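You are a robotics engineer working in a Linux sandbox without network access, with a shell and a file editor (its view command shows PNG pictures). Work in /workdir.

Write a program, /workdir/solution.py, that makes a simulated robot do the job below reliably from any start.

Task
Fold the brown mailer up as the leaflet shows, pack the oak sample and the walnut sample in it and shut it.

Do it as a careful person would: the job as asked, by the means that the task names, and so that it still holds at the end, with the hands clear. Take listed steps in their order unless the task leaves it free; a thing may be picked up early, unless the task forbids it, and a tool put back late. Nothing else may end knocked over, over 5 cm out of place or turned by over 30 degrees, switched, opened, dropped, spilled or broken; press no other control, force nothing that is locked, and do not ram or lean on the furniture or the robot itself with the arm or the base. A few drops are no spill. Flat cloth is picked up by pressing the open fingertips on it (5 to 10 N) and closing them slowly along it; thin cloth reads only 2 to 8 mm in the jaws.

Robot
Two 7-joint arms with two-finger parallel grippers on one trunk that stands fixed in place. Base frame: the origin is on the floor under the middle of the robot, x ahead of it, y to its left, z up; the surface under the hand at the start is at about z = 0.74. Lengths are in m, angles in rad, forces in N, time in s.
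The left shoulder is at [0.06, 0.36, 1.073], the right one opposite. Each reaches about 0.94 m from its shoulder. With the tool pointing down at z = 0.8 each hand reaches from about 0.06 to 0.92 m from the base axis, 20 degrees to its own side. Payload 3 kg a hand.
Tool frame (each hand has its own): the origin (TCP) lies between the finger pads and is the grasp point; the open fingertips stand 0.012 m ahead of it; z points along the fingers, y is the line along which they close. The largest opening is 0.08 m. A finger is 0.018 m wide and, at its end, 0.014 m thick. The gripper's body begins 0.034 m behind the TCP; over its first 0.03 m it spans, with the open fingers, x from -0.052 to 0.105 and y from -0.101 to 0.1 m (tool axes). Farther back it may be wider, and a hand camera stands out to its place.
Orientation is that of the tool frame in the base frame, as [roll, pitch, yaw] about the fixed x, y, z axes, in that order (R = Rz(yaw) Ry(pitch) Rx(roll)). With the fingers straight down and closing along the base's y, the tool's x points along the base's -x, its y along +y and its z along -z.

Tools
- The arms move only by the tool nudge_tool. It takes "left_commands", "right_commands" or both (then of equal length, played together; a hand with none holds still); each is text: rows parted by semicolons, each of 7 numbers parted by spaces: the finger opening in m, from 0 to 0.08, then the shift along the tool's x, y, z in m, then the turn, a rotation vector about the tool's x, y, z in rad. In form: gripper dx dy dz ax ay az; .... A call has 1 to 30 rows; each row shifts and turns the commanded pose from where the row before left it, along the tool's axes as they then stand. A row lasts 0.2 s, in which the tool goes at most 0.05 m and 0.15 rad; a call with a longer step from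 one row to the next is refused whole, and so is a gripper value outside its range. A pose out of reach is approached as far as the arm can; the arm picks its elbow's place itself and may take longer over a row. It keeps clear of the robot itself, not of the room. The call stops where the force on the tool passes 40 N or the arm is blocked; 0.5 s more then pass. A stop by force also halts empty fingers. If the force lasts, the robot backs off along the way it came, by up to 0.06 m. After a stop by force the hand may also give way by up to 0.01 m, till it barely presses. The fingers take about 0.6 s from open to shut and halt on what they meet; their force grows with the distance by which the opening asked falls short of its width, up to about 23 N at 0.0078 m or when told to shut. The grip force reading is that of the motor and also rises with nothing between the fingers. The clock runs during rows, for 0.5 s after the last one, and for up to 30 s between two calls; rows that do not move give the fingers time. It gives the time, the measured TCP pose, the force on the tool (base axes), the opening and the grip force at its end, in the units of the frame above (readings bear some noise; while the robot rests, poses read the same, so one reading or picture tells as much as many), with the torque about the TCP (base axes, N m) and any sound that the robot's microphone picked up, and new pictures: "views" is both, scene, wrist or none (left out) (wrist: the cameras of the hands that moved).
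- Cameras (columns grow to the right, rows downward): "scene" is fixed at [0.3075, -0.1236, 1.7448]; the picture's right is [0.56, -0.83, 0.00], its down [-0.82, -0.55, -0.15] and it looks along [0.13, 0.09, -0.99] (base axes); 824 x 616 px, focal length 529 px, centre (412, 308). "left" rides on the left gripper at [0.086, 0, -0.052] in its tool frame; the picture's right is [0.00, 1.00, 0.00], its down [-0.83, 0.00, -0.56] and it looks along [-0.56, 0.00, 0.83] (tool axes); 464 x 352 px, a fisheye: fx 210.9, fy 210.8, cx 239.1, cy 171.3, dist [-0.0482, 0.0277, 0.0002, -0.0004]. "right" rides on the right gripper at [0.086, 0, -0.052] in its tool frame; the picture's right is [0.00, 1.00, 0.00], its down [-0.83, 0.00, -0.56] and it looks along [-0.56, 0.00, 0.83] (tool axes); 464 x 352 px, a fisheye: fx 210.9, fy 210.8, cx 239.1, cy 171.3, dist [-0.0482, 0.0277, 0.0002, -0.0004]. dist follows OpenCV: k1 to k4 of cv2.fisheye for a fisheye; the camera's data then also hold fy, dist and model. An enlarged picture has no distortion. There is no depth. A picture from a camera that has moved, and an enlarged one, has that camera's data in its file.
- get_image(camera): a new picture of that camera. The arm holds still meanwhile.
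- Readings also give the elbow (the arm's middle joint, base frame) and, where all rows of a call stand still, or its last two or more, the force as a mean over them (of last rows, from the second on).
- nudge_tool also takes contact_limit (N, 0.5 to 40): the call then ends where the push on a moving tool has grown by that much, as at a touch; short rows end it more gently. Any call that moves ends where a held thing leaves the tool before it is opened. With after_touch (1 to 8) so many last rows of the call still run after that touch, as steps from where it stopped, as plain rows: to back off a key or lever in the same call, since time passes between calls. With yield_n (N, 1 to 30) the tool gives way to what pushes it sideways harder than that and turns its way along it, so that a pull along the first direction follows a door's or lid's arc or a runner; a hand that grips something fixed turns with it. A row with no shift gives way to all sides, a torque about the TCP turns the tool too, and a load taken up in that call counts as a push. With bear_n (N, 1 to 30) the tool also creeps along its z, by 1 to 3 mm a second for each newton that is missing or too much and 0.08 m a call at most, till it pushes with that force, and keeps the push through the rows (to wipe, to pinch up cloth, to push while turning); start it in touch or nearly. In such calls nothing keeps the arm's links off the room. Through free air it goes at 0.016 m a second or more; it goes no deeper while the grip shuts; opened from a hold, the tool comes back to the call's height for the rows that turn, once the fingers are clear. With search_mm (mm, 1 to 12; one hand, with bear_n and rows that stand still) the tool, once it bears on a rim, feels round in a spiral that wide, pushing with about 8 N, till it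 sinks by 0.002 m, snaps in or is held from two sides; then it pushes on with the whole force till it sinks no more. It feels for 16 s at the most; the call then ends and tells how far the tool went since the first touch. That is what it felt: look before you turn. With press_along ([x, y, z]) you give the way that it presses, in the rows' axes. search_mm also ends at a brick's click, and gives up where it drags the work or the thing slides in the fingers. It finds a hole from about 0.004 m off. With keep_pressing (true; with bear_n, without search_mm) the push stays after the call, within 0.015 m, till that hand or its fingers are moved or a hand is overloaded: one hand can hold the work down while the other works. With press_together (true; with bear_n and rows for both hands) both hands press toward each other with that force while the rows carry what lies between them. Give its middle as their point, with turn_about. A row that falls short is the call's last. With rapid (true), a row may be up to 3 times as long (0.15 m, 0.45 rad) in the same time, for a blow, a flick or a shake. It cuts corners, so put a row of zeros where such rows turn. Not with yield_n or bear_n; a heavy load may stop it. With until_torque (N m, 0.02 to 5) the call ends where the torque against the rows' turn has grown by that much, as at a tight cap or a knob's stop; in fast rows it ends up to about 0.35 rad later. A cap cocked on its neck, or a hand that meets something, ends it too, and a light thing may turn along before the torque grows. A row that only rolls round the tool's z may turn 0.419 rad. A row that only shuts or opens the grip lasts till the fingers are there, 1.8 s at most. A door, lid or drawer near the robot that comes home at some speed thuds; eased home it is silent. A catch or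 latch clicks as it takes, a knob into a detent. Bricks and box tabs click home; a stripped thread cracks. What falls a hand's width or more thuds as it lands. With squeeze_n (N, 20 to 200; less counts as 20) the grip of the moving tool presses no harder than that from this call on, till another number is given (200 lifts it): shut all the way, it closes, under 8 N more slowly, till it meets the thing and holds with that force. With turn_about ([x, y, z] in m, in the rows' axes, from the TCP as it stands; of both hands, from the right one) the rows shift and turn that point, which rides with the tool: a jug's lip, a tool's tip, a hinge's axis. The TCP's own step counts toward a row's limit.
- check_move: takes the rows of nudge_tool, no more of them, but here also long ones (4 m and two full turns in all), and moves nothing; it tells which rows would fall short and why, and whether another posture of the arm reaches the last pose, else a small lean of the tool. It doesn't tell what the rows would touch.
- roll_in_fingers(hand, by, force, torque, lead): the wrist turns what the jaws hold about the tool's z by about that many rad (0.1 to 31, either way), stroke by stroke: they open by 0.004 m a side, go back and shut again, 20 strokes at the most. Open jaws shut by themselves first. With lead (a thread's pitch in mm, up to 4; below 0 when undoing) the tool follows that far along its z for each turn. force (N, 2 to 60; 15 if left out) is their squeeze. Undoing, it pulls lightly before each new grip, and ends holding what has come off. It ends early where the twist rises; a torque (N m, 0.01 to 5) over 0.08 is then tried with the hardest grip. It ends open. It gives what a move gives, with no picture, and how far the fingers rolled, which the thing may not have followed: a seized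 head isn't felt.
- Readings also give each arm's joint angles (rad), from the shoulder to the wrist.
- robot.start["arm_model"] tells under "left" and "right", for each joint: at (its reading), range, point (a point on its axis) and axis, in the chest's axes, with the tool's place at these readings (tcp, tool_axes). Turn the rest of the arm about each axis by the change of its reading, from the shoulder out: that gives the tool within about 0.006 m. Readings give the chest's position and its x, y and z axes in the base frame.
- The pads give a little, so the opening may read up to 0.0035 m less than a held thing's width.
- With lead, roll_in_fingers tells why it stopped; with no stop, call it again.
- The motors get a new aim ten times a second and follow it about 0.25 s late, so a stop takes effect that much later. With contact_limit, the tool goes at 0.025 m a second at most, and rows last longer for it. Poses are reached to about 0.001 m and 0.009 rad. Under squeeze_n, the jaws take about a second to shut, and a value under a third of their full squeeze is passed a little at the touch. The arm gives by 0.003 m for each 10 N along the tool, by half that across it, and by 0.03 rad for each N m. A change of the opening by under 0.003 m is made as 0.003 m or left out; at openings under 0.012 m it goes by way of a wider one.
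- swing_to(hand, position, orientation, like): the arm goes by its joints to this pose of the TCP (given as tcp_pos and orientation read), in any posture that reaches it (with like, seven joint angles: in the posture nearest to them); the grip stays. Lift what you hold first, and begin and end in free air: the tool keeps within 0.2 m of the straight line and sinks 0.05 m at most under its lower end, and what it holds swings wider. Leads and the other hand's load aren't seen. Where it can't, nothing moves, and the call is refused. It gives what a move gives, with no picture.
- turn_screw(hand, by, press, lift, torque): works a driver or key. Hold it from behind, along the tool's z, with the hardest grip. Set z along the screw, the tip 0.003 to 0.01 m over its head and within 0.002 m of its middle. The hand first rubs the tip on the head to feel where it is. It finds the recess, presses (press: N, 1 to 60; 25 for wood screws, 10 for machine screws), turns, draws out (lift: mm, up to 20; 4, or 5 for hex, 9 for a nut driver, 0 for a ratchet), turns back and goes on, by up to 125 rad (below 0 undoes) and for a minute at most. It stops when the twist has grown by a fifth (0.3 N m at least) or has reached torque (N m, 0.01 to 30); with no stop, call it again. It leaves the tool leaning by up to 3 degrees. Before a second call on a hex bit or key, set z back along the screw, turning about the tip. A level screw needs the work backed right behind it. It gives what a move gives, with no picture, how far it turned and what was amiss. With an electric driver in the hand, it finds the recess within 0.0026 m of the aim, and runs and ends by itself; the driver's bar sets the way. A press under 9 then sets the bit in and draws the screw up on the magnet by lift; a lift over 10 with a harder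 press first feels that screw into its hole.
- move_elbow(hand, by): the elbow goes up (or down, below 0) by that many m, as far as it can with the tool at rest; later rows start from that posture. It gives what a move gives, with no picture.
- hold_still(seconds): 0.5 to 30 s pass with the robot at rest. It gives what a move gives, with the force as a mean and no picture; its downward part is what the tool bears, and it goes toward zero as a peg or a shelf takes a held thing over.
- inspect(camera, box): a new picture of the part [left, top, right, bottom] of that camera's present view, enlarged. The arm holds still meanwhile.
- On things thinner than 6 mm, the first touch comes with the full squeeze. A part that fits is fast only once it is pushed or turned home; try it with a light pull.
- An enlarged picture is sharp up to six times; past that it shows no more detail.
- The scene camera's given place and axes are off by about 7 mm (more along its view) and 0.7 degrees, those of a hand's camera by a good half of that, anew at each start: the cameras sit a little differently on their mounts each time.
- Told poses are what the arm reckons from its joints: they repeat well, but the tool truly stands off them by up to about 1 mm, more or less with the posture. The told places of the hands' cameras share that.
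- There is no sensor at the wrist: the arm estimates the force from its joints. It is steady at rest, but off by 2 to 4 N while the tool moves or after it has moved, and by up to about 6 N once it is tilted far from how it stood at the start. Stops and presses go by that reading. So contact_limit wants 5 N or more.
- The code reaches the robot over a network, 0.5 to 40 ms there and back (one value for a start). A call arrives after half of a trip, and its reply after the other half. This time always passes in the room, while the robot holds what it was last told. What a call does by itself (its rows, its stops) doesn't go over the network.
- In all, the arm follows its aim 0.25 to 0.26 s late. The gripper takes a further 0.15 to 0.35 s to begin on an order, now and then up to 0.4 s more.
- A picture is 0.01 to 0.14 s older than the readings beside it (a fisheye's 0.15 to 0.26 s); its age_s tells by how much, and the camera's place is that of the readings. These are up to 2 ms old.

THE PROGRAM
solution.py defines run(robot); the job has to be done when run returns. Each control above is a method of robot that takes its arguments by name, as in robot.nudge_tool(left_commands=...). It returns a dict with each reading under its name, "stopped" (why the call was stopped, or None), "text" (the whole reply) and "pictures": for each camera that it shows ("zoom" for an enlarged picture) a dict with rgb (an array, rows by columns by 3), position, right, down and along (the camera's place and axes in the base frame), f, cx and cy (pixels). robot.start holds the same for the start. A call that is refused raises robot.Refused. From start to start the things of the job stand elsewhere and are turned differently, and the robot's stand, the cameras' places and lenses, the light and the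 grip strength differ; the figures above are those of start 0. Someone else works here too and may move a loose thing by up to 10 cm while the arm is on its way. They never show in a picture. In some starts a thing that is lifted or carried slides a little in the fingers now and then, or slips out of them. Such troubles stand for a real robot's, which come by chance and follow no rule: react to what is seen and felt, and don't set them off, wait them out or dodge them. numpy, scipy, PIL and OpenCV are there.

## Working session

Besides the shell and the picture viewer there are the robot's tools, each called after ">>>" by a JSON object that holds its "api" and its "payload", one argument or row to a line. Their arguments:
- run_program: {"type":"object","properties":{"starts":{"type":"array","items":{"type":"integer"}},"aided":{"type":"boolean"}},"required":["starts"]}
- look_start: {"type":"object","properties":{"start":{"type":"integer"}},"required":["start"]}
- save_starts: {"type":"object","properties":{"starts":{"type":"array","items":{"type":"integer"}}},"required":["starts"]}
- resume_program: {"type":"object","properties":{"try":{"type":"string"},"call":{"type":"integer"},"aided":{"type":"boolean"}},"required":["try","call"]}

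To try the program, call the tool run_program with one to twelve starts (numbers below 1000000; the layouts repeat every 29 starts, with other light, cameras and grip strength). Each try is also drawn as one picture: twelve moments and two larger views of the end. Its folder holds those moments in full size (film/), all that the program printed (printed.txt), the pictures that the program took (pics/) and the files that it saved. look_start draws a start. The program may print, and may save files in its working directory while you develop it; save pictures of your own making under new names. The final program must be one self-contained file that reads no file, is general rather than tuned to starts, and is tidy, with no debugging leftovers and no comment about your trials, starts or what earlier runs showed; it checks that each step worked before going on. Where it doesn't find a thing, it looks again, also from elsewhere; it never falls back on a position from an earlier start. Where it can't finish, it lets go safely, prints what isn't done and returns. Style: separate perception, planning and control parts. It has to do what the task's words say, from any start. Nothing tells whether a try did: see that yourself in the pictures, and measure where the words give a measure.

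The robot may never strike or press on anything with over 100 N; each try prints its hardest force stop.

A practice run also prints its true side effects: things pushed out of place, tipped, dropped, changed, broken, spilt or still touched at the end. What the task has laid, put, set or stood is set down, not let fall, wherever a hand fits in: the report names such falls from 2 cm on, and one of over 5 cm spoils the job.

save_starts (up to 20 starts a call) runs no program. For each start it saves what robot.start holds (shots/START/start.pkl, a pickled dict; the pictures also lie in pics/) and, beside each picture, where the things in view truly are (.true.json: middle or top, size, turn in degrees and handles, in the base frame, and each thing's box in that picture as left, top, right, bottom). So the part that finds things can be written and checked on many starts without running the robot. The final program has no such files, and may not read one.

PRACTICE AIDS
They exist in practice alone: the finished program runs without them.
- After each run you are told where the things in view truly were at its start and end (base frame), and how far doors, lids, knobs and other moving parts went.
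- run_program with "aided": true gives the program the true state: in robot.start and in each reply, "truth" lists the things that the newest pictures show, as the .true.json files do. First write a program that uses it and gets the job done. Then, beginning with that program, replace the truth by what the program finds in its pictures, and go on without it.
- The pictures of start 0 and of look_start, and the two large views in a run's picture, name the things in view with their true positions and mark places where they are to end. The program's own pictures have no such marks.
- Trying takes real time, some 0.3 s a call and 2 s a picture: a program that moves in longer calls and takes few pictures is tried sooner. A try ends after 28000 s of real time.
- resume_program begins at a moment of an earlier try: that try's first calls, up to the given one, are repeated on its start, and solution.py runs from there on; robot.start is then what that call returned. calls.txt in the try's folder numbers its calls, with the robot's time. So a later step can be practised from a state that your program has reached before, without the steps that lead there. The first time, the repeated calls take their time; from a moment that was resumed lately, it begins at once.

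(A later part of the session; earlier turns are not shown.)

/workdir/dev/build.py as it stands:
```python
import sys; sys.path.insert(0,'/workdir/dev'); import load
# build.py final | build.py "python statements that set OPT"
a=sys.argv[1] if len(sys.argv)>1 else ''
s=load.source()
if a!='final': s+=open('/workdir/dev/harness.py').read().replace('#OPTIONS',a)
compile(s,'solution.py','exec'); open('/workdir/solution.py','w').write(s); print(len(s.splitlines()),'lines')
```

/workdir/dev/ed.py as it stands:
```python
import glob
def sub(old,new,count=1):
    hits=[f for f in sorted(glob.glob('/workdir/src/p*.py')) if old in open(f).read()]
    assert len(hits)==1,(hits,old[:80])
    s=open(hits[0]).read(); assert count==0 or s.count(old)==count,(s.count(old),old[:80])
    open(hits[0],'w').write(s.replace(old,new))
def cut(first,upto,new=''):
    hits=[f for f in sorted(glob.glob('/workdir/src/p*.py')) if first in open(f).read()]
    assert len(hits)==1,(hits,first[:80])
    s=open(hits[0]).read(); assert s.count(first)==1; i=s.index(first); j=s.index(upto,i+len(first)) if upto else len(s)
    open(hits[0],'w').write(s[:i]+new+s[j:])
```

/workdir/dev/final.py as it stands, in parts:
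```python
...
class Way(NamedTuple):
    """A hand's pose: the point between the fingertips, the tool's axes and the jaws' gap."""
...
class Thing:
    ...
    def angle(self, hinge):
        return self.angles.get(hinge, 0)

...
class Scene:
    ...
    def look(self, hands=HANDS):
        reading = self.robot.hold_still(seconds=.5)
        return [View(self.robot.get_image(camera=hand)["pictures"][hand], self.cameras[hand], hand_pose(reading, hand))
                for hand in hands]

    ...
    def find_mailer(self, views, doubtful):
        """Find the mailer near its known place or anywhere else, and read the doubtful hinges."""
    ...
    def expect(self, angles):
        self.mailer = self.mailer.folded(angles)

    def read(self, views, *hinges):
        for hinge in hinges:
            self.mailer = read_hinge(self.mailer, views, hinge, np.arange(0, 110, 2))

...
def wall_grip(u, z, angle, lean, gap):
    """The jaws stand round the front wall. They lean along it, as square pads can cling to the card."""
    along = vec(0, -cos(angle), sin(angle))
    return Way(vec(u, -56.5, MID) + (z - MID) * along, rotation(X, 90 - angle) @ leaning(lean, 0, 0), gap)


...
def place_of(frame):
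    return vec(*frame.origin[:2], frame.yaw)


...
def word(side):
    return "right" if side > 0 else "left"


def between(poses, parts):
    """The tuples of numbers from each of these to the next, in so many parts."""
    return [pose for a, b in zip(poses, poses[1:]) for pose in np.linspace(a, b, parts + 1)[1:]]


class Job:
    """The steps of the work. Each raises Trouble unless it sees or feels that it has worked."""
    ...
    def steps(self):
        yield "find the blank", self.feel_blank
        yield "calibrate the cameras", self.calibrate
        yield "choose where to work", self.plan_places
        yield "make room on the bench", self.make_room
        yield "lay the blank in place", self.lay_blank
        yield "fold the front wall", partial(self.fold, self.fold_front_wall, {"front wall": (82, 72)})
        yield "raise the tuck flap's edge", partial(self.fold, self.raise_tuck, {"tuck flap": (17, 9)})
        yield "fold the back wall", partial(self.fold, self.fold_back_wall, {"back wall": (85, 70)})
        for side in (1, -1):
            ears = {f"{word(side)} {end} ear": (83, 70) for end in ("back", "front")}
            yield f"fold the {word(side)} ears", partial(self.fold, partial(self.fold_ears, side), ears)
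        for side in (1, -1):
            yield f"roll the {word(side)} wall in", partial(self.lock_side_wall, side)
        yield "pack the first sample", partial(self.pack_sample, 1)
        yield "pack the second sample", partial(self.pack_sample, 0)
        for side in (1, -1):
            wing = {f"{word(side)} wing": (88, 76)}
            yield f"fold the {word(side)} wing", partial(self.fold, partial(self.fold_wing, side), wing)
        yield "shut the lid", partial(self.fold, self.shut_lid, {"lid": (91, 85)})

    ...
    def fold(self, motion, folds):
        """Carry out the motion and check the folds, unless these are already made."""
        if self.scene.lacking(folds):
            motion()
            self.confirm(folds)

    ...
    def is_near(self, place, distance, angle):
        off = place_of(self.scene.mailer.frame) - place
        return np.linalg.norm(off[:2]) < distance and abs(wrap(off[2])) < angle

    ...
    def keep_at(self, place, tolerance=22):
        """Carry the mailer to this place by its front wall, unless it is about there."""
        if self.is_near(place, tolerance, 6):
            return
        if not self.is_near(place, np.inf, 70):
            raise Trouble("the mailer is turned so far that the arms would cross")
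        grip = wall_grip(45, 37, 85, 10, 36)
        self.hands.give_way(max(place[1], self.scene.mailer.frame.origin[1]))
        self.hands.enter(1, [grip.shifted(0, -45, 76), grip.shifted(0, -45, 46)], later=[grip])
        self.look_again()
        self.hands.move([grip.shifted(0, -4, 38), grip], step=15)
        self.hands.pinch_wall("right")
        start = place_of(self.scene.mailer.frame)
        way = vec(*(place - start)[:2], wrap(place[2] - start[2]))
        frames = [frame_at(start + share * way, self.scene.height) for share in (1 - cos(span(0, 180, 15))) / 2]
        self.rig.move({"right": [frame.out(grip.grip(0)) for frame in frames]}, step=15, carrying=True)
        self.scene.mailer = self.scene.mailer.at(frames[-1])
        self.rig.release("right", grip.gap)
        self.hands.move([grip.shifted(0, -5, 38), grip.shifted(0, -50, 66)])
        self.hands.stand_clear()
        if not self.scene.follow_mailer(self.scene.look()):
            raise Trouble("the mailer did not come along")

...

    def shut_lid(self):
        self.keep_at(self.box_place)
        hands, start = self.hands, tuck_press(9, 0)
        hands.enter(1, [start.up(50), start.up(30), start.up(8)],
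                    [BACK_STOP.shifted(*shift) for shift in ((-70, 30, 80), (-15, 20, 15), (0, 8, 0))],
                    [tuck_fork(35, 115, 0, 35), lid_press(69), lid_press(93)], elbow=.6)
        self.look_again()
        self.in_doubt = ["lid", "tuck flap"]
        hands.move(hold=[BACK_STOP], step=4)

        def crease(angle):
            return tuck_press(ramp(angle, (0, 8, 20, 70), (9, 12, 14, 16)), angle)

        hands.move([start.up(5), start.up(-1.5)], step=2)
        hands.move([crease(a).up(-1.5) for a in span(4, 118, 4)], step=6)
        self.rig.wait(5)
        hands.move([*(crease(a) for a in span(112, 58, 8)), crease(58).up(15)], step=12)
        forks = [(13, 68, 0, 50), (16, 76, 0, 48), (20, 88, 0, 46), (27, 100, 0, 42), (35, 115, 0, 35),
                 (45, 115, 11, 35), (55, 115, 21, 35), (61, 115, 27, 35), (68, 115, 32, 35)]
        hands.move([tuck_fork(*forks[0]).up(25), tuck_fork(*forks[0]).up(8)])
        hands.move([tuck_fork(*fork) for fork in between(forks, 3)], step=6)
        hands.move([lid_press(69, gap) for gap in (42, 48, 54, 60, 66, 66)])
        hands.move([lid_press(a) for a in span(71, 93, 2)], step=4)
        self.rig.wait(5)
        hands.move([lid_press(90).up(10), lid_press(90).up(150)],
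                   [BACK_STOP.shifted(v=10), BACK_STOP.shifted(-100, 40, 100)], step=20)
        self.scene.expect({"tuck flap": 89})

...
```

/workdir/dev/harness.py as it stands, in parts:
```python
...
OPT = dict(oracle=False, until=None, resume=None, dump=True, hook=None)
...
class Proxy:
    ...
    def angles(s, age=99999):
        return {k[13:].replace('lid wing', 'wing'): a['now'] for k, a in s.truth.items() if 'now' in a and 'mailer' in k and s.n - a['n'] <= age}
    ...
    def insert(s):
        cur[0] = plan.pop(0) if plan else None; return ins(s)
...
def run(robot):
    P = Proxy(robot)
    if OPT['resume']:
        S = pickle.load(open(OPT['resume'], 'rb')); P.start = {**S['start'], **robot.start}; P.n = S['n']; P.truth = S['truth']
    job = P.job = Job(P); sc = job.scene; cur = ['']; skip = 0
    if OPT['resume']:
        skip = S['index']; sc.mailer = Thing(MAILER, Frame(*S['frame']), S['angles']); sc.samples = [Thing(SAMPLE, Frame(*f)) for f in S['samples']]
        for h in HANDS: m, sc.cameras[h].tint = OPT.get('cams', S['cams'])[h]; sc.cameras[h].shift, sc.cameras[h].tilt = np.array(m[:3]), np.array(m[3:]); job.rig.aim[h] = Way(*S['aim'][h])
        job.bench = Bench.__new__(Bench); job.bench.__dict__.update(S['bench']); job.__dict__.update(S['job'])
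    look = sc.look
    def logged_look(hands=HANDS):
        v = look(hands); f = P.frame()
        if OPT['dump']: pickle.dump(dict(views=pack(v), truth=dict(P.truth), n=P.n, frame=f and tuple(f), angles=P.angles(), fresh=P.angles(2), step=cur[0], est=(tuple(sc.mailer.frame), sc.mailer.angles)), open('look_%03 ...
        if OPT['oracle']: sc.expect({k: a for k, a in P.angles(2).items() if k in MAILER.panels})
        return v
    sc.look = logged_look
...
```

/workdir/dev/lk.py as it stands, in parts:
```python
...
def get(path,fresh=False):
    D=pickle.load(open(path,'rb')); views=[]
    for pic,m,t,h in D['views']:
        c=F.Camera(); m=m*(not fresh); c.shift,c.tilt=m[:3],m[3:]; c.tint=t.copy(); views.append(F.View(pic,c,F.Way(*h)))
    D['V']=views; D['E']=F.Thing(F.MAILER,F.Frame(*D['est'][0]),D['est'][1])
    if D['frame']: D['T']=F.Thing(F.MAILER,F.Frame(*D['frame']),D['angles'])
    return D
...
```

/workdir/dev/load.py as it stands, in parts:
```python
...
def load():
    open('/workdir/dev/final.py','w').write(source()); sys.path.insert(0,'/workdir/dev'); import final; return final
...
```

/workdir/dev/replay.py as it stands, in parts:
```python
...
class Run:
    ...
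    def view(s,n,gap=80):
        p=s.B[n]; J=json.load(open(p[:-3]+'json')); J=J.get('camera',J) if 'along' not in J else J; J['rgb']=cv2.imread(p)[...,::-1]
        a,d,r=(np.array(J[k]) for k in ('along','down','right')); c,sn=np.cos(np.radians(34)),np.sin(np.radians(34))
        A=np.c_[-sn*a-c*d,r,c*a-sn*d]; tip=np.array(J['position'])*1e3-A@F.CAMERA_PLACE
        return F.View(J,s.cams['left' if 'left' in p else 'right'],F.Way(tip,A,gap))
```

```bash
cd /workdir && sed -n 150,175p dev/harness.py; cat dev/lk.py | head -30; grep -n "def hand_pose" -A8 src/*.py
```

```text
            job={k: v for k, v in job.__dict__.items() if isinstance(v, (int, float, bool, np.ndarray, list, set, dict))}), open('state_%03d.pkl' % P.n, 'wb'))
        if OPT['until'] and title.startswith(OPT['until']): raise SystemExit
        return ok
    job.attempt = logged_attempt
    if OPT['hook']: OPT['hook'](job, P)
    if OPT.get('seat'): seat_log(job, P)
    if OPT.get('drops'): drop_hook(job, P, OPT['drops'])
    if OPT.get('faults'): fault_hook(job, P, OPT['faults'], OPT.get('seed'))
    try: job.run()
    except SystemExit: pass
import sys,pickle,glob,numpy as np,cv2
sys.path.insert(0,'/workdir/dev'); import load; F=load.load()
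def get(path,fresh=False):
    D=pickle.load(open(path,'rb')); views=[]
    for pic,m,t,h in D['views']:
        c=F.Camera(); m=m*(not fresh); c.shift,c.tilt=m[:3],m[3:]; c.tint=t.copy(); views.append(F.View(pic,c,F.Way(*h)))
    D['V']=views; D['E']=F.Thing(F.MAILER,F.Frame(*D['est'][0]),D['est'][1])
    if D['frame']: D['T']=F.Thing(F.MAILER,F.Frame(*D['frame']),D['angles'])
    return D
def draw(things,views,name='/tmp/d.png',sc=2,cols=2):
    ims=[]
    for v in views:
        im=cv2.resize(np.ascontiguousarray(v.picture['rgb'][...,::-1]),None,fx=sc,fy=sc,interpolation=cv2.INTER_CUBIC)
        for t,col in zip(things,[(0,0,255),(255,255,0),(255,0,255),(0,255,255)]):
            _,p,s=F.silhouette(t,v)
            for q in v.pixels(p): cv2.circle(im,(int((q[0]+.5)*sc),int((q[1]+.5)*sc)),1,col,-1)
        ims.append(im)
    while len(ims)%cols: ims.append(ims[0]*0)
    cv2.imwrite(name,np.vstack([np.hstack(ims[i:i+cols]) for i in range(0,len(ims),cols)]))
src/p0_geometry.py:102:def hand_pose(reading, hand):
src/p0_geometry.py-103-    axes = Rotation.from_euler("xyz", reading[hand + "_orientation"]).as_matrix()
src/p0_geometry.py-104-    tip = np.array(reading[hand + "_tcp_pos"]) * 1000 + TIP * axes[:, 2]
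src/p0_geometry.py-105-    return Way(tip, axes, float(np.clip(reading[hand + "_gripper_width"] * 1000, 0, 80)))
src/p0_geometry.py-106-
src/p0_geometry.py-107-
src/p0_geometry.py-108-class Frame(NamedTuple):
src/p0_geometry.py-109-    """An upright frame, given in the robot's base frame."""
src/p0_geometry.py-110-    origin: np.ndarray
```

```bash
cd /workdir && python3 - <<'E'
s=open('dev/harness.py').read()
old="; job.rig.aim[h] = Way(*S['aim'][h])"
assert old in s
s=s.replace(old,"; job.rig.aim[h] = Way(*S['aim'][h]) if S['aim'] else job.rig.aim[h]")
open('dev/harness.py','w').write(s)
E
cat > dev/mkstate.py <<'E'
import sys; sys.path.insert(0,'/workdir/dev')
from replay import *
SH={**{f"{s} {n}":90 for s in("left","right") for n in F.SIDE_HINGES},"front wall":89,"back wall":90,"lid":9,"tuck flap":2,"left wing":88,"right wing":88}
R=Run('118_start1165'); R.sc.expect(SH)
print(R.sc.find_mailer([R.view(452),R.view(453)],[]),F.place_of(R.sc.mailer.frame))
st=pickle.load(open('/workdir/shots/1165/start.pkl','rb'))
S=dict(start={k:st[k] for k in ('arm_model','chest axes','chest position')},n=451,truth={},index=16,frame=tuple(R.sc.mailer.frame),angles=R.sc.mailer.angles,samples=[],
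 cams={h:(np.r_[c.shift,c.tilt],c.tint) for h,c in R.cams.items()},aim=None,bench={},job=dict(box_place=np.array([520,60,-92.]),loose=0))
pickle.dump(S,open('/workdir/dev/state_1165.pkl','wb'))
E
python3 dev/mkstate.py
cat >> dev/harness.py <<'E'
def wing_log(job, P):
    ka = job.keep_at
    def keep_at(*a, **k):
        job.scene.look(); print('   before keep_at', P.n, place_of(job.scene.mailer.frame), {q: v for q, v in P.angles(2).items() if 'wing' in q})
        ka(*a, **k)
        job.scene.look(); print('   after keep_at', P.n, place_of(job.scene.mailer.frame), {q: v for q, v in P.angles(2).items() if 'wing' in q})
        if OPT.get('stop_after_keep'): raise SystemExit
    job.keep_at = keep_at
E
python3 - <<'E'
import sys; sys.path.insert(0,'/workdir/dev'); import load
F=load.load()
class R: start=None
j=F.Job.__new__(F.Job)
print([(i,t) for i,(t,_) in enumerate(j.steps())])
E
```

```text
True [532.3  79.9 265.8]
[(0, 'find the blank'), (1, 'calibrate the cameras'), (2, 'choose where to work'), (3, 'make room on the bench'), (4, 'lay the blank in place'), (5, 'fold the front wall'), (6, "raise the tuck flap's edge"), (7, 'fold the back wall'), (8, 'fold the right ears'), (9, 'fold the left ears'), (10, 'roll the right wall in'), (11, 'roll the left wall in'), (12, 'pack the first sample'), (13, 'pack the second sample'), (14, 'fold the right wing'), (15, 'fold the left wing'), (16, 'shut the lid')]
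```

```bash
cd /workdir && python3 dev/build.py "OPT.update(verbose=1,resume='/workdir/dev/state_1165.pkl',hook=lambda j,P: wing_log(j,P),stop_after_keep=1)"
```

```text
2191 lines
```

>>> {"api": "resume_program", "payload": {
  "try": "118_start1165",
  "call": 451,
  "aided": true
}}

```text
start 1165: the program ran to its end; ended at 778 s after 21 calls; force stops 0; side effects: none; picture: runs/120_start1165/film.png
truly, at the start (base frame, m): brown mailer middle [0.5, 0.191, 0.741], turned -91.0 degrees; oak sample middle [0.518, -0.194, 0.748], turned -164.0 degrees; brown mailer inside top [0.504, 0.191, 0.743], turned -91.0 degrees; walnut sample middle [0.715, -0.066, 0.748], turned 160.0 degrees; brown mailer left outer wall middle [0.501, 0.315, 0.741], turned to -0.0 degrees (shut 90.0, open 0.0); brown mailer left wall top middle [0.502, 0.349, 0.741], turned to 0.0 degrees (shut 90.0, open 0.0); brown mailer left back ear middle [0.587, 0.305, 0.741], turned to 0.0 degrees (shut 90.0, open 0.0); brown mailer left inner wall middle [0.502, 0.382, 0.741], turned to 0.0 degrees (shut 90.0, open 0.0); brown mailer left front ear middle [0.416, 0.307, 0.741], turned to -0.0 degrees (shut 90.0, open 0.0); brown mailer back wall middle [0.587, 0.19, 0.741], turned to -0.0 degrees (shut 90.0, open 0.0); brown mailer right inner wall middle [0.498, 0.0, 0.741], turned to 0.0 degrees (shut 90.0, open 0.0); brown mailer front wall middle [0.414, 0.192, 0.741], turned to 0.0 degrees (shut 90.0, open 0.0); brown mailer left lid wing middle [0.674, 0.294, 0.741], turned to 0.0 degrees (shut 90.0, open 0.0); brown mailer right wall top middle [0.499, 0.033, 0.741], turned to 0.0 degrees (shut 90.0, open 0.0); end bracket middle [0.625, -0.288,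 0.757], turned 5.0 degrees; brown mailer lid middle [0.673, 0.189, 0.741], turned to -0.0 degrees (shut 90.0, open 0.0)
truly, at the end (base frame, m): brown mailer middle [0.519, 0.056, 0.741], turned -92.0 degrees; oak sample middle [0.526, 0.089, 0.751], turned -180.0 degrees; brown mailer inside top [0.523, 0.055, 0.743], turned -92.0 degrees; walnut sample middle [0.522, 0.027, 0.751], turned 177.0 degrees; brown mailer tuck flap middle [0.554, 0.054, 0.937], turned to 0.1 degrees (shut 90.0, open 0.0); brown mailer right lid wing middle [0.543, -0.034, 0.854], turned to 72.7 degrees (shut 90.0, open 0.0); brown mailer right wall top middle [0.516, -0.035, 0.803], turned to 88.7 degrees (shut 90.0, open 0.0); brown mailer lid middle [0.567, 0.054, 0.857], turned to 9.1 degrees (shut 90.0, open 0.0); brown mailer right outer wall middle [0.516, -0.038, 0.772], turned to 89.5 degrees (shut 90.0, open 0.0); brown mailer right inner wall middle [0.516, -0.031, 0.773], turned to 90.6 degrees (shut 90.0, open 0.0); brown mailer front wall middle [0.462, 0.057, 0.772], turned to 89.2 degrees (shut 90.0, open 0.0); brown mailer left lid wing middle [0.548, 0.137, 0.854], turned to 88.3 degrees (shut 90.0, open 0.0); brown mailer left wall top middle [0.522, 0.146, 0.803], turned to 89.3 degrees (shut 90.0, open 0.0); brown mailer back wall middle [0.576, 0.054, 0.772], turned to 89.9 degrees (shut 90.0, open 0.0); brown mailer left outer wall middle [0.522, 0.149, 0.772], turned to 89.5 degrees (shut 90.0, open 0.0); brown mailer left inner wall middle [0.522, 0.142, 0.773], turned to 90.0 degrees (shut 90.0, open 0.0)
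truly, parts that move: brown mailer left outer wall turns from 90 (shut) to 0 (open) degrees: -0 at the start, -0 to 90.4 on the way, 89.5 at the end; brown mailer left wall top turns from 90 (shut) to 0 (open) degrees: 0 at the start, -0.3 to 99.3 on the way, 89.3 at the end; brown mailer left back ear turns from 90 (shut) to 0 (open) degrees: 0 at the start, -14.1 to 141 on the way, 89.5 at the end; brown mailer left inner wall turns from 90 (shut) to 0 (open) degrees: 0 at the start, 0 to 107.6 on the way, 90 at the end; brown mailer left front ear turns from 90 (shut) to 0 (open) degrees: -0 at the start, -12.3 to 145.7 on the way, 89.5 at the end; brown mailer back wall turns from 90 (shut) to 0 (open) degrees: -0 at the start, -0 to 142.8 on the way, 89.9 at the end; brown mailer right inner wall turns from 90 (shut) to 0 (open) degrees: 0 at the start, 0 to 109.9 on the way, 90.6 at the end; brown mailer front wall turns from 90 (shut) to 0 (open) degrees: 0 at the start, 0 to 140.8 on the way, 89.2 at the end
   before keep_at 454 [532.3  79.9 265.8] {'left wing': 88.4, 'right wing': 90.2}
   follow 460 True sup 0.97 err [-1.5 -0.4 -0. ] -0.1
   follow 469 True sup 0.97 err [-0.3 -0.  -0. ] -0.1
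   after keep_at 472 [519.2  55.9 268.1] {'left wing': 88.3, 'right wing': 72.7}
```

```bash
cd /workdir && python3 - <<'E'
import sys; sys.path.insert(0,'dev')
from ed import *
sub('''        grip = wall_grip(45, 37, 85, 10, 36)
''','''        beside_wing = self.scene.mailer.angle("right wing") > 45
        grip = wall_grip(0 if beside_wing else 45, 37, 85, 10, 36)
''')
sub('''        for side in (1, -1):
            wing = {f"{word(side)} wing": (88, 76)}
            yield f"fold the {word(side)} wing", partial(self.fold, partial(self.fold_wing, side), wing)
''','''        for side in (1, -1):
            yield f"fold the {word(side)} wing", partial(self.fold, partial(self.fold_wing, side), wing_fold(side))
''')
sub('''def between(poses, parts):''','''def wing_fold(side):
    return {f"{word(side)} wing": (88, 76)}


def between(poses, parts):''')
sub('''    def shut_lid(self):
        self.keep_at(self.box_place)
''','''    def ready_lid(self):
        """Bring the box to its place, and see that the wings still stand where they will slide in."""
        if not self.is_near(self.box_place, 30, 6):
            self.keep_at(self.box_place)
            self.scene.read(self.scene.look(), "right wing", "left wing")
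        for side in (1, -1):
            self.fold(partial(self.fold_wing, side), wing_fold(side))

    def shut_lid(self):
        self.ready_lid()
''')
E
python3 dev/build.py "OPT.update(verbose=1,resume='/workdir/dev/state_1165.pkl',hook=lambda j,P: (wing_log(j,P), setattr(j,'box_place',np.array([505,45,-90.]))))"
```

```text
2203 lines
```

>>> {"api": "resume_program", "payload": {
  "try": "118_start1165",
  "call": 451,
  "aided": true
}}

```text
start 1165: the program ran to its end; ended at 831 s after 46 calls; force stops 0; side effects: none; picture: runs/121_start1165/film.png
truly, at the start (base frame, m): brown mailer middle [0.5, 0.191, 0.741], turned -91.0 degrees; oak sample middle [0.518, -0.194, 0.748], turned -164.0 degrees; brown mailer inside top [0.504, 0.191, 0.743], turned -91.0 degrees; walnut sample middle [0.715, -0.066, 0.748], turned 160.0 degrees; brown mailer left outer wall middle [0.501, 0.315, 0.741], turned to -0.0 degrees (shut 90.0, open 0.0); brown mailer left wall top middle [0.502, 0.349, 0.741], turned to 0.0 degrees (shut 90.0, open 0.0); brown mailer left back ear middle [0.587, 0.305, 0.741], turned to 0.0 degrees (shut 90.0, open 0.0); brown mailer left inner wall middle [0.502, 0.382, 0.741], turned to 0.0 degrees (shut 90.0, open 0.0); brown mailer left front ear middle [0.416, 0.307, 0.741], turned to -0.0 degrees (shut 90.0, open 0.0); brown mailer back wall middle [0.587, 0.19, 0.741], turned to -0.0 degrees (shut 90.0, open 0.0); brown mailer right inner wall middle [0.498, 0.0, 0.741], turned to 0.0 degrees (shut 90.0, open 0.0); brown mailer front wall middle [0.414, 0.192, 0.741], turned to 0.0 degrees (shut 90.0, open 0.0); brown mailer left lid wing middle [0.674, 0.294, 0.741], turned to 0.0 degrees (shut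 90.0, open 0.0); brown mailer right wall top middle [0.499, 0.033, 0.741], turned to 0.0 degrees (shut 90.0, open 0.0); end bracket middle [0.625, -0.288, 0.757], turned 5.0 degrees; brown mailer lid middle [0.673, 0.189, 0.741], turned to -0.0 degrees (shut 90.0, open 0.0)
truly, at the end (base frame, m): brown mailer right wall top middle [0.498, -0.048, 0.803], turned to 88.7 degrees (shut 90.0, open 0.0); brown mailer right lid wing middle [0.498, -0.039, 0.778], turned to 90.1 degrees (shut 90.0, open 0.0); brown mailer right outer wall middle [0.498, -0.051, 0.772], turned to 89.5 degrees (shut 90.0, open 0.0); brown mailer right inner wall middle [0.498, -0.044, 0.773], turned to 90.6 degrees (shut 90.0, open 0.0); brown mailer left wall top middle [0.497, 0.133, 0.803], turned to 89.3 degrees (shut 90.0, open 0.0); brown mailer lid middle [0.498, 0.043, 0.8], turned to 91.2 degrees (shut 90.0, open 0.0); brown mailer left lid wing middle [0.498, 0.125, 0.778], turned to 89.0 degrees (shut 90.0, open 0.0); brown mailer left outer wall middle [0.497, 0.136, 0.772], turned to 89.5 degrees (shut 90.0, open 0.0); brown mailer front wall middle [0.44, 0.042, 0.772], turned to 89.2 degrees (shut 90.0, open 0.0); brown mailer left inner wall middle [0.497, 0.129, 0.773], turned to 90.0 degrees (shut 90.0, open 0.0); brown mailer tuck flap middle [0.443, 0.042, 0.771], turned to 88.4 degrees (shut 90.0, open 0.0); brown mailer back wall middle [0.553, 0.043, 0.772], turned to 91.2 degrees (shut 90.0, open 0.0); end bracket middle [0.625, -0.288, 0.757], turned 5.0 degrees; chain link middle [0.513, -0.375, 0.757], turned 0.0 degrees; mailer leaflet middle [0.951, 0.109, 0.873], turned -89.0 degrees
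truly, parts that move: brown mailer left outer wall turns from 90 (shut) to 0 (open) degrees: -0 at the start, -0 to 89.5 on the way, 89.5 at the end; brown mailer left wall top turns from 90 (shut) to 0 (open) degrees: 0 at the start, 0 to 89.4 on the way, 89.3 at the end; brown mailer left back ear turns from 90 (shut) to 0 (open) degrees: 0 at the start, 0 to 89.5 on the way, 89.5 at the end; brown mailer left inner wall turns from 90 (shut) to 0 (open) degrees: 0 at the start, 0 to 90 on the way, 90 at the end; brown mailer left front ear turns from 90 (shut) to 0 (open) degrees: -0 at the start, -0 to -0 on the way, -0 at the end; brown mailer back wall turns from 90 (shut) to 0 (open) degrees: -0 at the start, -0 to 91.3 on the way, 91.2 at the end; brown mailer right inner wall turns from 90 (shut) to 0 (open) degrees: 0 at the start, 0 to 90.6 on the way, 90.6 at the end; brown mailer front wall turns from 90 (shut) to 0 (open) degrees: 0 at the start, 0 to 89.4 on the way, 89.2 at the end
   before keep_at 454 [532.3  79.9 265.8] {'left wing': 88.4, 'right wing': 90.2}
   follow 460 True sup 0.97 err [-1.9 -0.3  0. ] -0.2
   follow 469 True sup 0.97 err [-0.3  0.5 -0. ] -0.1
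   after keep_at 472 [503.1  42.9 269.6] {'left wing': 88.4, 'right wing': 90.2}
   read 475 right wing 90 true 90.2 
   read 475 left wing 90 true 88.4 
   follow 481 True sup 0.95 err [-0.2  0.4  0. ] -0.1
   follow 497 True sup 0.97 err [0.1 0.  0. ] -0.1
   read 497 lid 88 true 91.2 
   follow 497 True sup 0.97 err [ 0.1  0.  -0. ] -0.1
shut the lid n497 t831 real100 True at [497.4  42.5 270.2] err [ 0.1  0.  -0. ] -0.1 | bw=91 fw=89 lbe=90 liw=90 low=90 lwt=89 lw=89 lid=91 rfe=90 riw=91 row=90 rwt=89 rw=90 tf=88
   samples oak [-33.4   6.7  10.7] 2 wal [27.6  5.5 10.7] -1
The samples are packed and the mailer is shut.
```

```bash
cd /workdir && python3 dev/build.py final && awk 'length>120' solution.py | wc -l && cp solution.py dev/final_122.py && grep -c "OPT\|truth" solution.py; python3 -m pyflakes solution.py 2>/dev/null
```

```text
2036 lines
0
0
```

>>> {"api": "run_program", "payload": {
  "starts": [1450,1451,1452,1454,1455,1458,1460,1463,1466,1467,1477,1478]
}}

```text
start 1450: the program ran to its end; ended at 761 s after 438 calls; force stops 0; side effects: none; picture: runs/122_start1450/film.png
truly, at the start (base frame, m): brown mailer middle [0.397, 0.05, 0.741], turned -93.0 degrees; oak sample middle [0.394, -0.258, 0.748], turned 83.0 degrees; brown mailer inside top [0.401, 0.05, 0.743], turned -93.0 degrees; walnut sample middle [0.621, -0.184, 0.748], turned -27.0 degrees; brown mailer left lid wing middle [0.576, 0.144, 0.741], turned to 0.0 degrees (shut 90.0, open 0.0); brown mailer left back ear middle [0.49, 0.16, 0.741], turned to 0.0 degrees (shut 90.0, open 0.0); brown mailer lid middle [0.569, 0.04, 0.741], turned to -0.0 degrees (shut 90.0, open 0.0); brown mailer back wall middle [0.484, 0.045, 0.741], turned to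 -0.0 degrees (shut 90.0, open 0.0); brown mailer tuck flap middle [0.651, 0.035, 0.741], turned to -0.0 degrees (shut 90.0, open 0.0); brown mailer left outer wall middle [0.405, 0.174, 0.741], turned to -0.0 degrees (shut 90.0, open 0.0); brown mailer left wall top middle [0.407, 0.208, 0.741], turned to 0.0 degrees (shut 90.0, open 0.0); end bracket middle [0.525, -0.438, 0.757], turned 5.0 degrees; brown mailer left inner wall middle [0.409, 0.241, 0.741], turned to 0.0 degrees (shut 90.0, open 0.0); brown mailer right lid wing middle [0.564, -0.065, 0.741], turned to 0.0 degrees (shut 90.0, open 0.0); brown mailer right back ear middle [0.476, -0.07, 0.741], turned to 0.0 degrees (shut 90.0, open 0.0); brown mailer left front ear middle [0.319, 0.17, 0.741], turned to -0.0 degrees (shut 90.0, open 0.0)
truly, at the end (base frame, m): brown mailer right wall top middle [0.518, -0.05, 0.803], turned to 88.5 degrees (shut 90.0, open 0.0); brown mailer right lid wing middle [0.519, -0.042, 0.778], turned to 90.4 degrees (shut 90.0, open 0.0); brown mailer right outer wall middle [0.518, -0.054, 0.772], turned to 89.5 degrees (shut 90.0, open 0.0); brown mailer right inner wall middle [0.518, -0.047, 0.773], turned to 90.9 degrees (shut 90.0, open 0.0); brown mailer left wall top middle [0.526, 0.13, 0.803], turned to 89.6 degrees (shut 90.0, open 0.0); brown mailer lid middle [0.522, 0.04, 0.8], turned to 91.2 degrees (shut 90.0, open 0.0); brown mailer left lid wing middle [0.526, 0.122, 0.778], turned to 90.3 degrees (shut 90.0, open 0.0); brown mailer left outer wall middle [0.526, 0.133, 0.772], turned to 89.5 degrees (shut 90.0, open 0.0); brown mailer left inner wall middle [0.526, 0.126, 0.773], turned to 89.7 degrees (shut 90.0, open 0.0); brown mailer front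 wall middle [0.465, 0.042, 0.772], turned to 89.2 degrees (shut 90.0, open 0.0); knurled screw middle [0.718, 0.443, 0.764], turned 90.0 degrees; brown mailer back wall middle [0.578, 0.037, 0.772], turned to 91.2 degrees (shut 90.0, open 0.0); mailer leaflet middle [0.861, 0.013, 0.873], turned -87.0 degrees; screw stand middle [0.718, 0.473, 0.753], turned -90.0 degrees; knurled screw middle [0.718, 0.503, 0.764], turned 90.0 degrees; red sanding drum middle [0.543, 0.443, 0.75], turned 90.0 degrees
truly, parts that move: brown mailer left lid wing turns from 90 (shut) to 0 (open) degrees: 0 at the start, 0 to 152.3 on the way, 90.3 at the end; brown mailer left back ear turns from 90 (shut) to 0 (open) degrees: 0 at the start, -17.2 to 142.1 on the way, 89.5 at the end; brown mailer lid turns from 90 (shut) to 0 (open) degrees: -0 at the start, -0 to 91.2 on the way, 91.2 at the end; brown mailer back wall turns from 90 (shut) to 0 (open) degrees: -0 at the start, -0 to 143.9 on the way, 91.2 at the end; brown mailer tuck flap turns from 90 (shut) to 0 (open) degrees: -0 at the start, -18.2 to 117.1 on the way, 88.4 at the end; brown mailer left outer wall turns from 90 (shut) to 0 (open) degrees: -0 at the start, -0 to 90.4 on the way, 89.5 at the end; brown mailer left wall top turns from 90 (shut) to 0 (open) degrees: 0 at the start, -0.3 to 98.8 on the way, 89.6 at the end; brown mailer left inner wall turns from 90 (shut) to 0 (open) degrees: 0 at the start, 0 to 103.1 on the way, 89.7 at the end
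Could not make room on the bench: the sample has moved
The samples are packed and the mailer is shut.

start 1451: the program ran to its end; ended at 763 s after 421 calls; force stops 0; side effects: none; picture: runs/122_start1451/film.png
truly, at the start (base frame, m): brown mailer middle [0.459, 0.042, 0.741], turned -97.0 degrees; oak sample middle [0.474, -0.322, 0.748], turned 7.0 degrees; brown mailer inside top [0.463, 0.041, 0.743], turned -97.0 degrees; walnut sample middle [0.594, -0.222, 0.748], turned -96.0 degrees; brown mailer back wall middle [0.546, 0.031, 0.741], turned to -0.0 degrees (shut 90.0, open 0.0); brown mailer left outer wall middle [0.475, 0.165, 0.741], turned to -0.0 degrees (shut 90.0, open 0.0); brown mailer left back ear middle [0.559, 0.145, 0.741], turned to 0.0 degrees (shut 90.0, open 0.0); brown mailer front wall middle [0.373, 0.053, 0.741], turned to 0.0 degrees (shut 90.0, open 0.0); brown mailer left wall top middle [0.479, 0.199, 0.741], turned to 0.0 degrees (shut 90.0, open 0.0); brown mailer left front ear middle [0.389, 0.167, 0.741], turned to -0.0 degrees (shut 90.0, open 0.0); end bracket middle [0.525, -0.438, 0.757], turned 5.0 degrees; brown mailer right outer wall middle [0.444, -0.081, 0.741], turned to -0.0 degrees (shut 90.0, open 0.0); brown mailer left inner wall middle [0.483, 0.232, 0.741], turned to 0.0 degrees (shut 90.0, open 0.0); brown mailer lid middle [0.631, 0.02, 0.741], turned to -0.0 degrees (shut 90.0, open 0.0); brown mailer right back ear middle [0.53, -0.083, 0.741], turned to 0.0 degrees (shut 90.0, open 0.0); brown mailer left lid wing middle [0.644, 0.124, 0.741], turned to 0.0 degrees (shut 90.0, open 0.0)
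truly, at the end (base frame, m): brown mailer right wall top middle [0.522, -0.052, 0.803], turned to 89.7 degrees (shut 90.0, open 0.0); brown mailer right lid wing middle [0.523, -0.044, 0.778], turned to 89.0 degrees (shut 90.0, open 0.0); brown mailer right outer wall middle [0.522, -0.055, 0.772], turned to 89.5 degrees (shut 90.0, open 0.0); brown mailer right inner wall middle [0.522, -0.048, 0.773], turned to 89.6 degrees (shut 90.0, open 0.0); brown mailer left wall top middle [0.535, 0.128, 0.803], turned to 89.6 degrees (shut 90.0, open 0.0); brown mailer lid middle [0.529, 0.038, 0.801], turned to 90.9 degrees (shut 90.0, open 0.0); brown mailer left lid wing middle [0.535, 0.12, 0.778], turned to 89.0 degrees (shut 90.0, open 0.0); brown mailer left outer wall middle [0.535, 0.131, 0.772], turned to 89.5 degrees (shut 90.0, open 0.0); brown mailer left inner wall middle [0.535, 0.124, 0.773], turned to 89.7 degrees (shut 90.0, open 0.0); brown mailer front wall middle [0.472, 0.042, 0.772], turned to 89.3 degrees (shut 90.0, open 0.0); brown mailer back wall middle [0.584, 0.034, 0.772], turned to 91.1 degrees (shut 90.0, open 0.0); knurled screw middle [0.718, 0.443, 0.764], turned 90.0 degrees; mailer leaflet middle [0.867, -0.019, 0.873], turned -88.0 degrees; screw stand middle [0.718, 0.473, 0.753], turned -90.0 degrees; knurled screw middle [0.718, 0.503, 0.764], turned 90.0 degrees; red sanding drum middle [0.543, 0.443, 0.75], turned 90.0 degrees
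truly, parts that move: brown mailer back wall turns from 90 (shut) to 0 (open) degrees: -0 at the start, -0 to 144.3 on the way, 91.1 at the end; brown mailer left outer wall turns from 90 (shut) to 0 (open) degrees: -0 at the start, -0 to 90.4 on the way, 89.5 at the end; brown mailer left back ear turns from 90 (shut) to 0 (open) degrees: 0 at the start, -18.2 to 142 on the way, 89.5 at the end; brown mailer front wall turns from 90 (shut) to 0 (open) degrees: 0 at the start, 0 to 140.7 on the way, 89.3 at the end; brown mailer left wall top turns from 90 (shut) to 0 (open) degrees: 0 at the start, -0.3 to 98.1 on the way, 89.6 at the end; brown mailer left front ear turns from 90 (shut) to 0 (open) degrees: -0 at the start, -12 to 143.3 on the way, 89.5 at the end; brown mailer right outer wall turns from 90 (shut) to 0 (open) degrees: -0 at the start, -0.6 to 90.4 on the way, 89.5 at the end; brown mailer left inner wall turns from 90 (shut) to 0 (open) degrees: 0 at the start, 0 to 104.4 on the way, 89.7 at the end
The samples are packed and the mailer is shut.

start 1452: the program ran to its end; ended at 802 s after 463 calls; force stops 0; side effects: none; picture: runs/122_start1452/film.png
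truly, at the start (base frame, m): brown mailer middle [0.44, 0.146, 0.741], turned -113.0 degrees; oak sample middle [0.383, -0.144, 0.748], turned -51.0 degrees; brown mailer inside top [0.443, 0.145, 0.743], turned -113.0 degrees; walnut sample middle [0.632, -0.129, 0.748], turned 123.0 degrees; brown mailer left back ear middle [0.564, 0.218, 0.741], turned to 0.0 degrees (shut 90.0, open 0.0); brown mailer left lid wing middle [0.64, 0.173, 0.741], turned to 0.0 degrees (shut 90.0, open 0.0); brown mailer left inner wall middle [0.515, 0.322, 0.741], turned to 0.0 degrees (shut 90.0, open 0.0); brown mailer left wall top middle [0.502, 0.291, 0.741], turned to 0.0 degrees (shut 90.0, open 0.0); brown mailer left outer wall middle [0.489, 0.26, 0.741], turned to -0.0 degrees (shut 90.0, open 0.0); brown mailer right lid wing middle [0.557, -0.018, 0.741], turned to 0.0 degrees (shut 90.0, open 0.0); end bracket middle [0.525, -0.288, 0.757], turned 5.0 degrees; brown mailer back wall middle [0.52, 0.112, 0.741], turned to -0.0 degrees (shut 90.0, open 0.0); brown mailer lid middle [0.598, 0.078, 0.741], turned to -0.0 degrees (shut 90.0, open 0.0); brown mailer right back ear middle [0.473, 0.007, 0.741], turned to 0.0 degrees (shut 90.0, open 0.0); brown mailer left front ear middle [0.406, 0.286, 0.741], turned to -0.0 degrees (shut 90.0, open 0.0); mailer leaflet middle [0.877, 0.155, 0.873], turned -90.0 degrees
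truly, at the end (base frame, m): brown mailer middle [0.521, 0.101, 0.741], turned -89.0 degrees; brown mailer right wall top middle [0.524, 0.011, 0.803], turned to 88.6 degrees (shut 90.0, open 0.0); brown mailer right lid wing middle [0.524, 0.019, 0.778], turned to 90.0 degrees (shut 90.0, open 0.0); brown mailer right outer wall middle [0.524, 0.008, 0.772], turned to 89.5 degrees (shut 90.0, open 0.0); brown mailer right inner wall middle [0.523, 0.015, 0.773], turned to 90.8 degrees (shut 90.0, open 0.0); brown mailer left wall top middle [0.519, 0.192, 0.803], turned to 89.5 degrees (shut 90.0, open 0.0); brown mailer lid middle [0.522, 0.101, 0.8], turned to 91.3 degrees (shut 90.0, open 0.0); brown mailer left lid wing middle [0.52, 0.184, 0.778], turned to 89.0 degrees (shut 90.0, open 0.0); mailer leaflet middle [0.877, 0.155, 0.873], turned -90.0 degrees; brown mailer left outer wall middle [0.519, 0.195, 0.772], turned to 89.5 degrees (shut 90.0, open 0.0); brown mailer left inner wall middle [0.519, 0.188, 0.773], turned to 89.8 degrees (shut 90.0, open 0.0); brown mailer front wall middle [0.464, 0.1, 0.772], turned to 89.3 degrees (shut 90.0, open 0.0); brown mailer back wall middle [0.577, 0.103, 0.772], turned to 91.1 degrees (shut 90.0, open 0.0); end bracket middle [0.525, -0.288, 0.757], turned 5.0 degrees; knurled screw middle [0.718, 0.593, 0.764], turned 90.0 degrees; chain link middle [0.413, -0.375, 0.757], turned 0.0 degrees
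truly, parts that move: brown mailer left back ear turns from 90 (shut) to 0 (open) degrees: 0 at the start, -14.7 to 142.1 on the way, 89.5 at the end; brown mailer left lid wing turns from 90 (shut) to 0 (open) degrees: 0 at the start, 0 to 150 on the way, 89 at the end; brown mailer left inner wall turns from 90 (shut) to 0 (open) degrees: 0 at the start, 0 to 106.5 on the way, 89.8 at the end; brown mailer left wall top turns from 90 (shut) to 0 (open) degrees: 0 at the start, -0.3 to 98.4 on the way, 89.5 at the end; brown mailer left outer wall turns from 90 (shut) to 0 (open) degrees: -0 at the start, -0 to 90.4 on the way, 89.5 at the end; brown mailer right lid wing turns from 90 (shut) to 0 (open) degrees: 0 at the start, 0 to 151.8 on the way, 90 at the end; brown mailer back wall turns from 90 (shut) to 0 (open) degrees: -0 at the start, -0 to 143.1 on the way, 91.1 at the end; brown mailer lid turns from 90 (shut) to 0 (open) degrees: -0 at the start, -0 to 91.3 on the way, 91.3 at the end
Could not pack the second sample: the sample has moved
The samples are packed and the mailer is shut.

start 1454: the program ran to its end; ended at 795 s after 457 calls; force stops 0; side effects: none; picture: runs/122_start1454/film.png
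truly, at the start (base frame, m): brown mailer middle [0.438, 0.207, 0.741], turned -100.0 degrees; oak sample middle [0.367, -0.238, 0.748], turned 33.0 degrees; brown mailer inside top [0.442, 0.207, 0.743], turned -100.0 degrees; walnut sample middle [0.626, -0.067, 0.748], turned -103.0 degrees; brown mailer left lid wing middle [0.626, 0.281, 0.741], turned to 0.0 degrees (shut 90.0, open 0.0); brown mailer left back ear middle [0.542, 0.306, 0.741], turned to 0.0 degrees (shut 90.0, open 0.0); brown mailer lid middle [0.608, 0.178, 0.741], turned to -0.0 degrees (shut 90.0, open 0.0); brown mailer back wall middle [0.524, 0.192, 0.741], turned to -0.0 degrees (shut 90.0, open 0.0); brown mailer left outer wall middle [0.459, 0.33, 0.741], turned to -0.0 degrees (shut 90.0, open 0.0); brown mailer left wall top middle [0.465, 0.363, 0.741], turned to 0.0 degrees (shut 90.0, open 0.0); brown mailer left inner wall middle [0.47, 0.396, 0.741], turned to 0.0 degrees (shut 90.0, open 0.0); brown mailer tuck flap middle [0.688, 0.164, 0.741], turned to -0.0 degrees (shut 90.0, open 0.0); end bracket middle [0.525, -0.288, 0.757], turned 5.0 degrees; brown mailer left front ear middle [0.373, 0.335, 0.741], turned to -0.0 degrees (shut 90.0, open 0.0); brown mailer right lid wing middle [0.591, 0.075, 0.741], turned to 0.0 degrees (shut 90.0, open 0.0); brown mailer right back ear middle [0.503, 0.079, 0.741], turned to 0.0 degrees (shut 90.0, open 0.0)
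truly, at the end (base frame, m): brown mailer right wall top middle [0.5, -0.031, 0.803], turned to 88.8 degrees (shut 90.0, open 0.0); brown mailer right lid wing middle [0.502, -0.023, 0.778], turned to 89.8 degrees (shut 90.0, open 0.0); brown mailer right outer wall middle [0.5, -0.035, 0.772], turned to 89.5 degrees (shut 90.0, open 0.0); brown mailer right inner wall middle [0.501, -0.028, 0.773], turned to 90.5 degrees (shut 90.0, open 0.0); brown mailer left wall top middle [0.517, 0.148, 0.803], turned to 89.3 degrees (shut 90.0, open 0.0); brown mailer lid middle [0.509, 0.058, 0.8], turned to 91.4 degrees (shut 90.0, open 0.0); mailer leaflet middle [0.858, 0.075, 0.873], turned -92.0 degrees; brown mailer left lid wing middle [0.517, 0.14, 0.778], turned to 89.4 degrees (shut 90.0, open 0.0); brown mailer left outer wall middle [0.517, 0.152, 0.772], turned to 89.5 degrees (shut 90.0, open 0.0); brown mailer front wall middle [0.452, 0.064, 0.772], turned to 89.3 degrees (shut 90.0, open 0.0); brown mailer left inner wall middle [0.516, 0.144, 0.773], turned to 90.1 degrees (shut 90.0, open 0.0); end bracket middle [0.525, -0.288, 0.757], turned 5.0 degrees; brown mailer back wall middle [0.564, 0.053, 0.772], turned to 91.0 degrees (shut 90.0, open 0.0); chain link middle [0.413, -0.375, 0.757], turned 0.0 degrees
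truly, parts that move: brown mailer left lid wing turns from 90 (shut) to 0 (open) degrees: 0 at the start, -0.1 to 150.9 on the way, 89.4 at the end; brown mailer left back ear turns from 90 (shut) to 0 (open) degrees: 0 at the start, -13.4 to 142.8 on the way, 89.5 at the end; brown mailer lid turns from 90 (shut) to 0 (open) degrees: -0 at the start, -0 to 91.4 on the way, 91.4 at the end; brown mailer back wall turns from 90 (shut) to 0 (open) degrees: -0 at the start, -0 to 142.5 on the way, 91 at the end; brown mailer left outer wall turns from 90 (shut) to 0 (open) degrees: -0 at the start, -0 to 90 on the way, 89.5 at the end; brown mailer left wall top turns from 90 (shut) to 0 (open) degrees: 0 at the start, -0.3 to 98.2 on the way, 89.3 at the end; brown mailer left inner wall turns from 90 (shut) to 0 (open) degrees: 0 at the start, 0 to 106.1 on the way, 90.1 at the end; brown mailer tuck flap turns from 90 (shut) to 0 (open) degrees: -0 at the start, -19.5 to 117.3 on the way, 88.2 at the end
The samples are packed and the mailer is shut.

start 1455: the program ran to its end; ended at 832 s after 480 calls; force stops 0; side effects: none; picture: runs/122_start1455/film.png
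truly, at the start (base frame, m): brown mailer middle [0.5, 0.191, 0.741], turned -91.0 degrees; oak sample middle [0.518, -0.194, 0.748], turned -164.0 degrees; brown mailer inside top [0.504, 0.191, 0.743], turned -91.0 degrees; walnut sample middle [0.715, -0.066, 0.748], turned 160.0 degrees; brown mailer left outer wall middle [0.501, 0.315, 0.741], turned to -0.0 degrees (shut 90.0, open 0.0); brown mailer back wall middle [0.587, 0.19, 0.741], turned to -0.0 degrees (shut 90.0, open 0.0); brown mailer left back ear middle [0.587, 0.305, 0.741], turned to 0.0 degrees (shut 90.0, open 0.0); brown mailer front wall middle [0.414, 0.192, 0.741], turned to 0.0 degrees (shut 90.0, open 0.0); brown mailer left wall top middle [0.502, 0.349, 0.741], turned to 0.0 degrees (shut 90.0, open 0.0); brown mailer left front ear middle [0.416, 0.307, 0.741], turned to -0.0 degrees (shut 90.0, open 0.0); brown mailer left inner wall middle [0.502, 0.382, 0.741], turned to 0.0 degrees (shut 90.0, open 0.0); end bracket middle [0.625, -0.288, 0.757], turned 5.0 degrees; brown mailer lid middle [0.673, 0.189, 0.741], turned to -0.0 degrees (shut 90.0, open 0.0); brown mailer right outer wall middle [0.499, 0.067, 0.741], turned to -0.0 degrees (shut 90.0, open 0.0); brown mailer left lid wing middle [0.674, 0.294, 0.741], turned to 0.0 degrees (shut 90.0, open 0.0); brown mailer right back ear middle [0.585, 0.075, 0.741], turned to 0.0 degrees (shut 90.0, open 0.0)
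truly, at the end (base frame, m): brown mailer right wall top middle [0.513, -0.032, 0.803], turned to 87.8 degrees (shut 90.0, open 0.0); brown mailer right lid wing middle [0.514, -0.024, 0.778], turned to 89.0 degrees (shut 90.0, open 0.0); brown mailer right outer wall middle [0.513, -0.035, 0.772], turned to 89.5 degrees (shut 90.0, open 0.0); brown mailer right inner wall middle [0.513, -0.028, 0.773], turned to 91.5 degrees (shut 90.0, open 0.0); brown mailer left wall top middle [0.516, 0.149, 0.803], turned to 89.3 degrees (shut 90.0, open 0.0); brown mailer lid middle [0.515, 0.059, 0.8], turned to 91.3 degrees (shut 90.0, open 0.0); brown mailer left lid wing middle [0.517, 0.141, 0.778], turned to 89.0 degrees (shut 90.0, open 0.0); brown mailer left outer wall middle [0.516, 0.152, 0.772], turned to 89.5 degrees (shut 90.0, open 0.0); brown mailer left inner wall middle [0.516, 0.145, 0.773], turned to 90.0 degrees (shut 90.0, open 0.0); brown mailer front wall middle [0.458, 0.059, 0.772], turned to 89.2 degrees (shut 90.0, open 0.0); brown mailer tuck flap middle [0.461, 0.059, 0.771], turned to 88.3 degrees (shut 90.0, open 0.0); brown mailer back wall middle [0.571, 0.058, 0.772], turned to 91.2 degrees (shut 90.0, open 0.0); end bracket middle [0.625, -0.288, 0.757], turned 5.0 degrees; mailer leaflet middle [0.951, 0.109, 0.873], turned -89.0 degrees; chain link middle [0.513, -0.375, 0.757], turned 0.0 degrees
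truly, parts that move: brown mailer left outer wall turns from 90 (shut) to 0 (open) degrees: -0 at the start, -0 to 90.4 on the way, 89.5 at the end; brown mailer back wall turns from 90 (shut) to 0 (open) degrees: -0 at the start, -0 to 142.6 on the way, 91.2 at the end; brown mailer left back ear turns from 90 (shut) to 0 (open) degrees: 0 at the start, -13.5 to 140.7 on the way, 89.5 at the end; brown mailer front wall turns from 90 (shut) to 0 (open) degrees: 0 at the start, 0 to 141 on the way, 89.2 at the end; brown mailer left wall top turns from 90 (shut) to 0 (open) degrees: 0 at the start, -0.4 to 98.9 on the way, 89.3 at the end; brown mailer left front ear turns from 90 (shut) to 0 (open) degrees: -0 at the start, -12.8 to 146.4 on the way, 89.5 at the end; brown mailer left inner wall turns from 90 (shut) to 0 (open) degrees: 0 at the start, 0 to 105 on the way, 90 at the end; brown mailer lid turns from 90 (shut) to 0 (open) degrees: -0 at the start, -0 to 91.3 on the way, 91.3 at the end
The samples are packed and the mailer is shut.

start 1458: the program ran to its end; ended at 754 s after 410 calls; force stops 5, the hardest at 48 N; side effects: none; picture: runs/122_start1458/film.png
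truly, at the start (base frame, m): brown mailer middle [0.462, 0.221, 0.741], turned -7.0 degrees; oak sample middle [0.429, -0.012, 0.748], turned 146.0 degrees; brown mailer inside top [0.463, 0.225, 0.743], turned -7.0 degrees; walnut sample middle [0.481, -0.163, 0.748], turned -159.0 degrees; brown mailer lid middle [0.483, 0.392, 0.741], turned to -0.0 degrees (shut 90.0, open 0.0); brown mailer back wall middle [0.473, 0.307, 0.741], turned to -0.0 degrees (shut 90.0, open 0.0); brown mailer right lid wing middle [0.586, 0.38, 0.741], turned to 0.0 degrees (shut 90.0, open 0.0); brown mailer tuck flap middle [0.492, 0.473, 0.741], turned to -0.0 degrees (shut 90.0, open 0.0); brown mailer left lid wing middle [0.379, 0.405, 0.741], turned to 0.0 degrees (shut 90.0, open 0.0); brown mailer right back ear middle [0.586, 0.292, 0.741], turned to 0.0 degrees (shut 90.0, open 0.0); brown mailer left back ear middle [0.358, 0.319, 0.741], turned to 0.0 degrees (shut 90.0, open 0.0); end bracket middle [0.525, -0.288, 0.757], turned 5.0 degrees; brown mailer right outer wall middle [0.585, 0.206, 0.741], turned to -0.0 degrees (shut 90.0, open 0.0); brown mailer left outer wall middle [0.339, 0.235, 0.741], turned to -0.0 degrees (shut 90.0, open 0.0); brown mailer right wall top middle [0.619, 0.202, 0.741], turned to 0.0 degrees (shut 90.0, open 0.0); brown mailer left wall top middle [0.306, 0.239, 0.741], turned to -0.0 degrees (shut 90.0, open 0.0)
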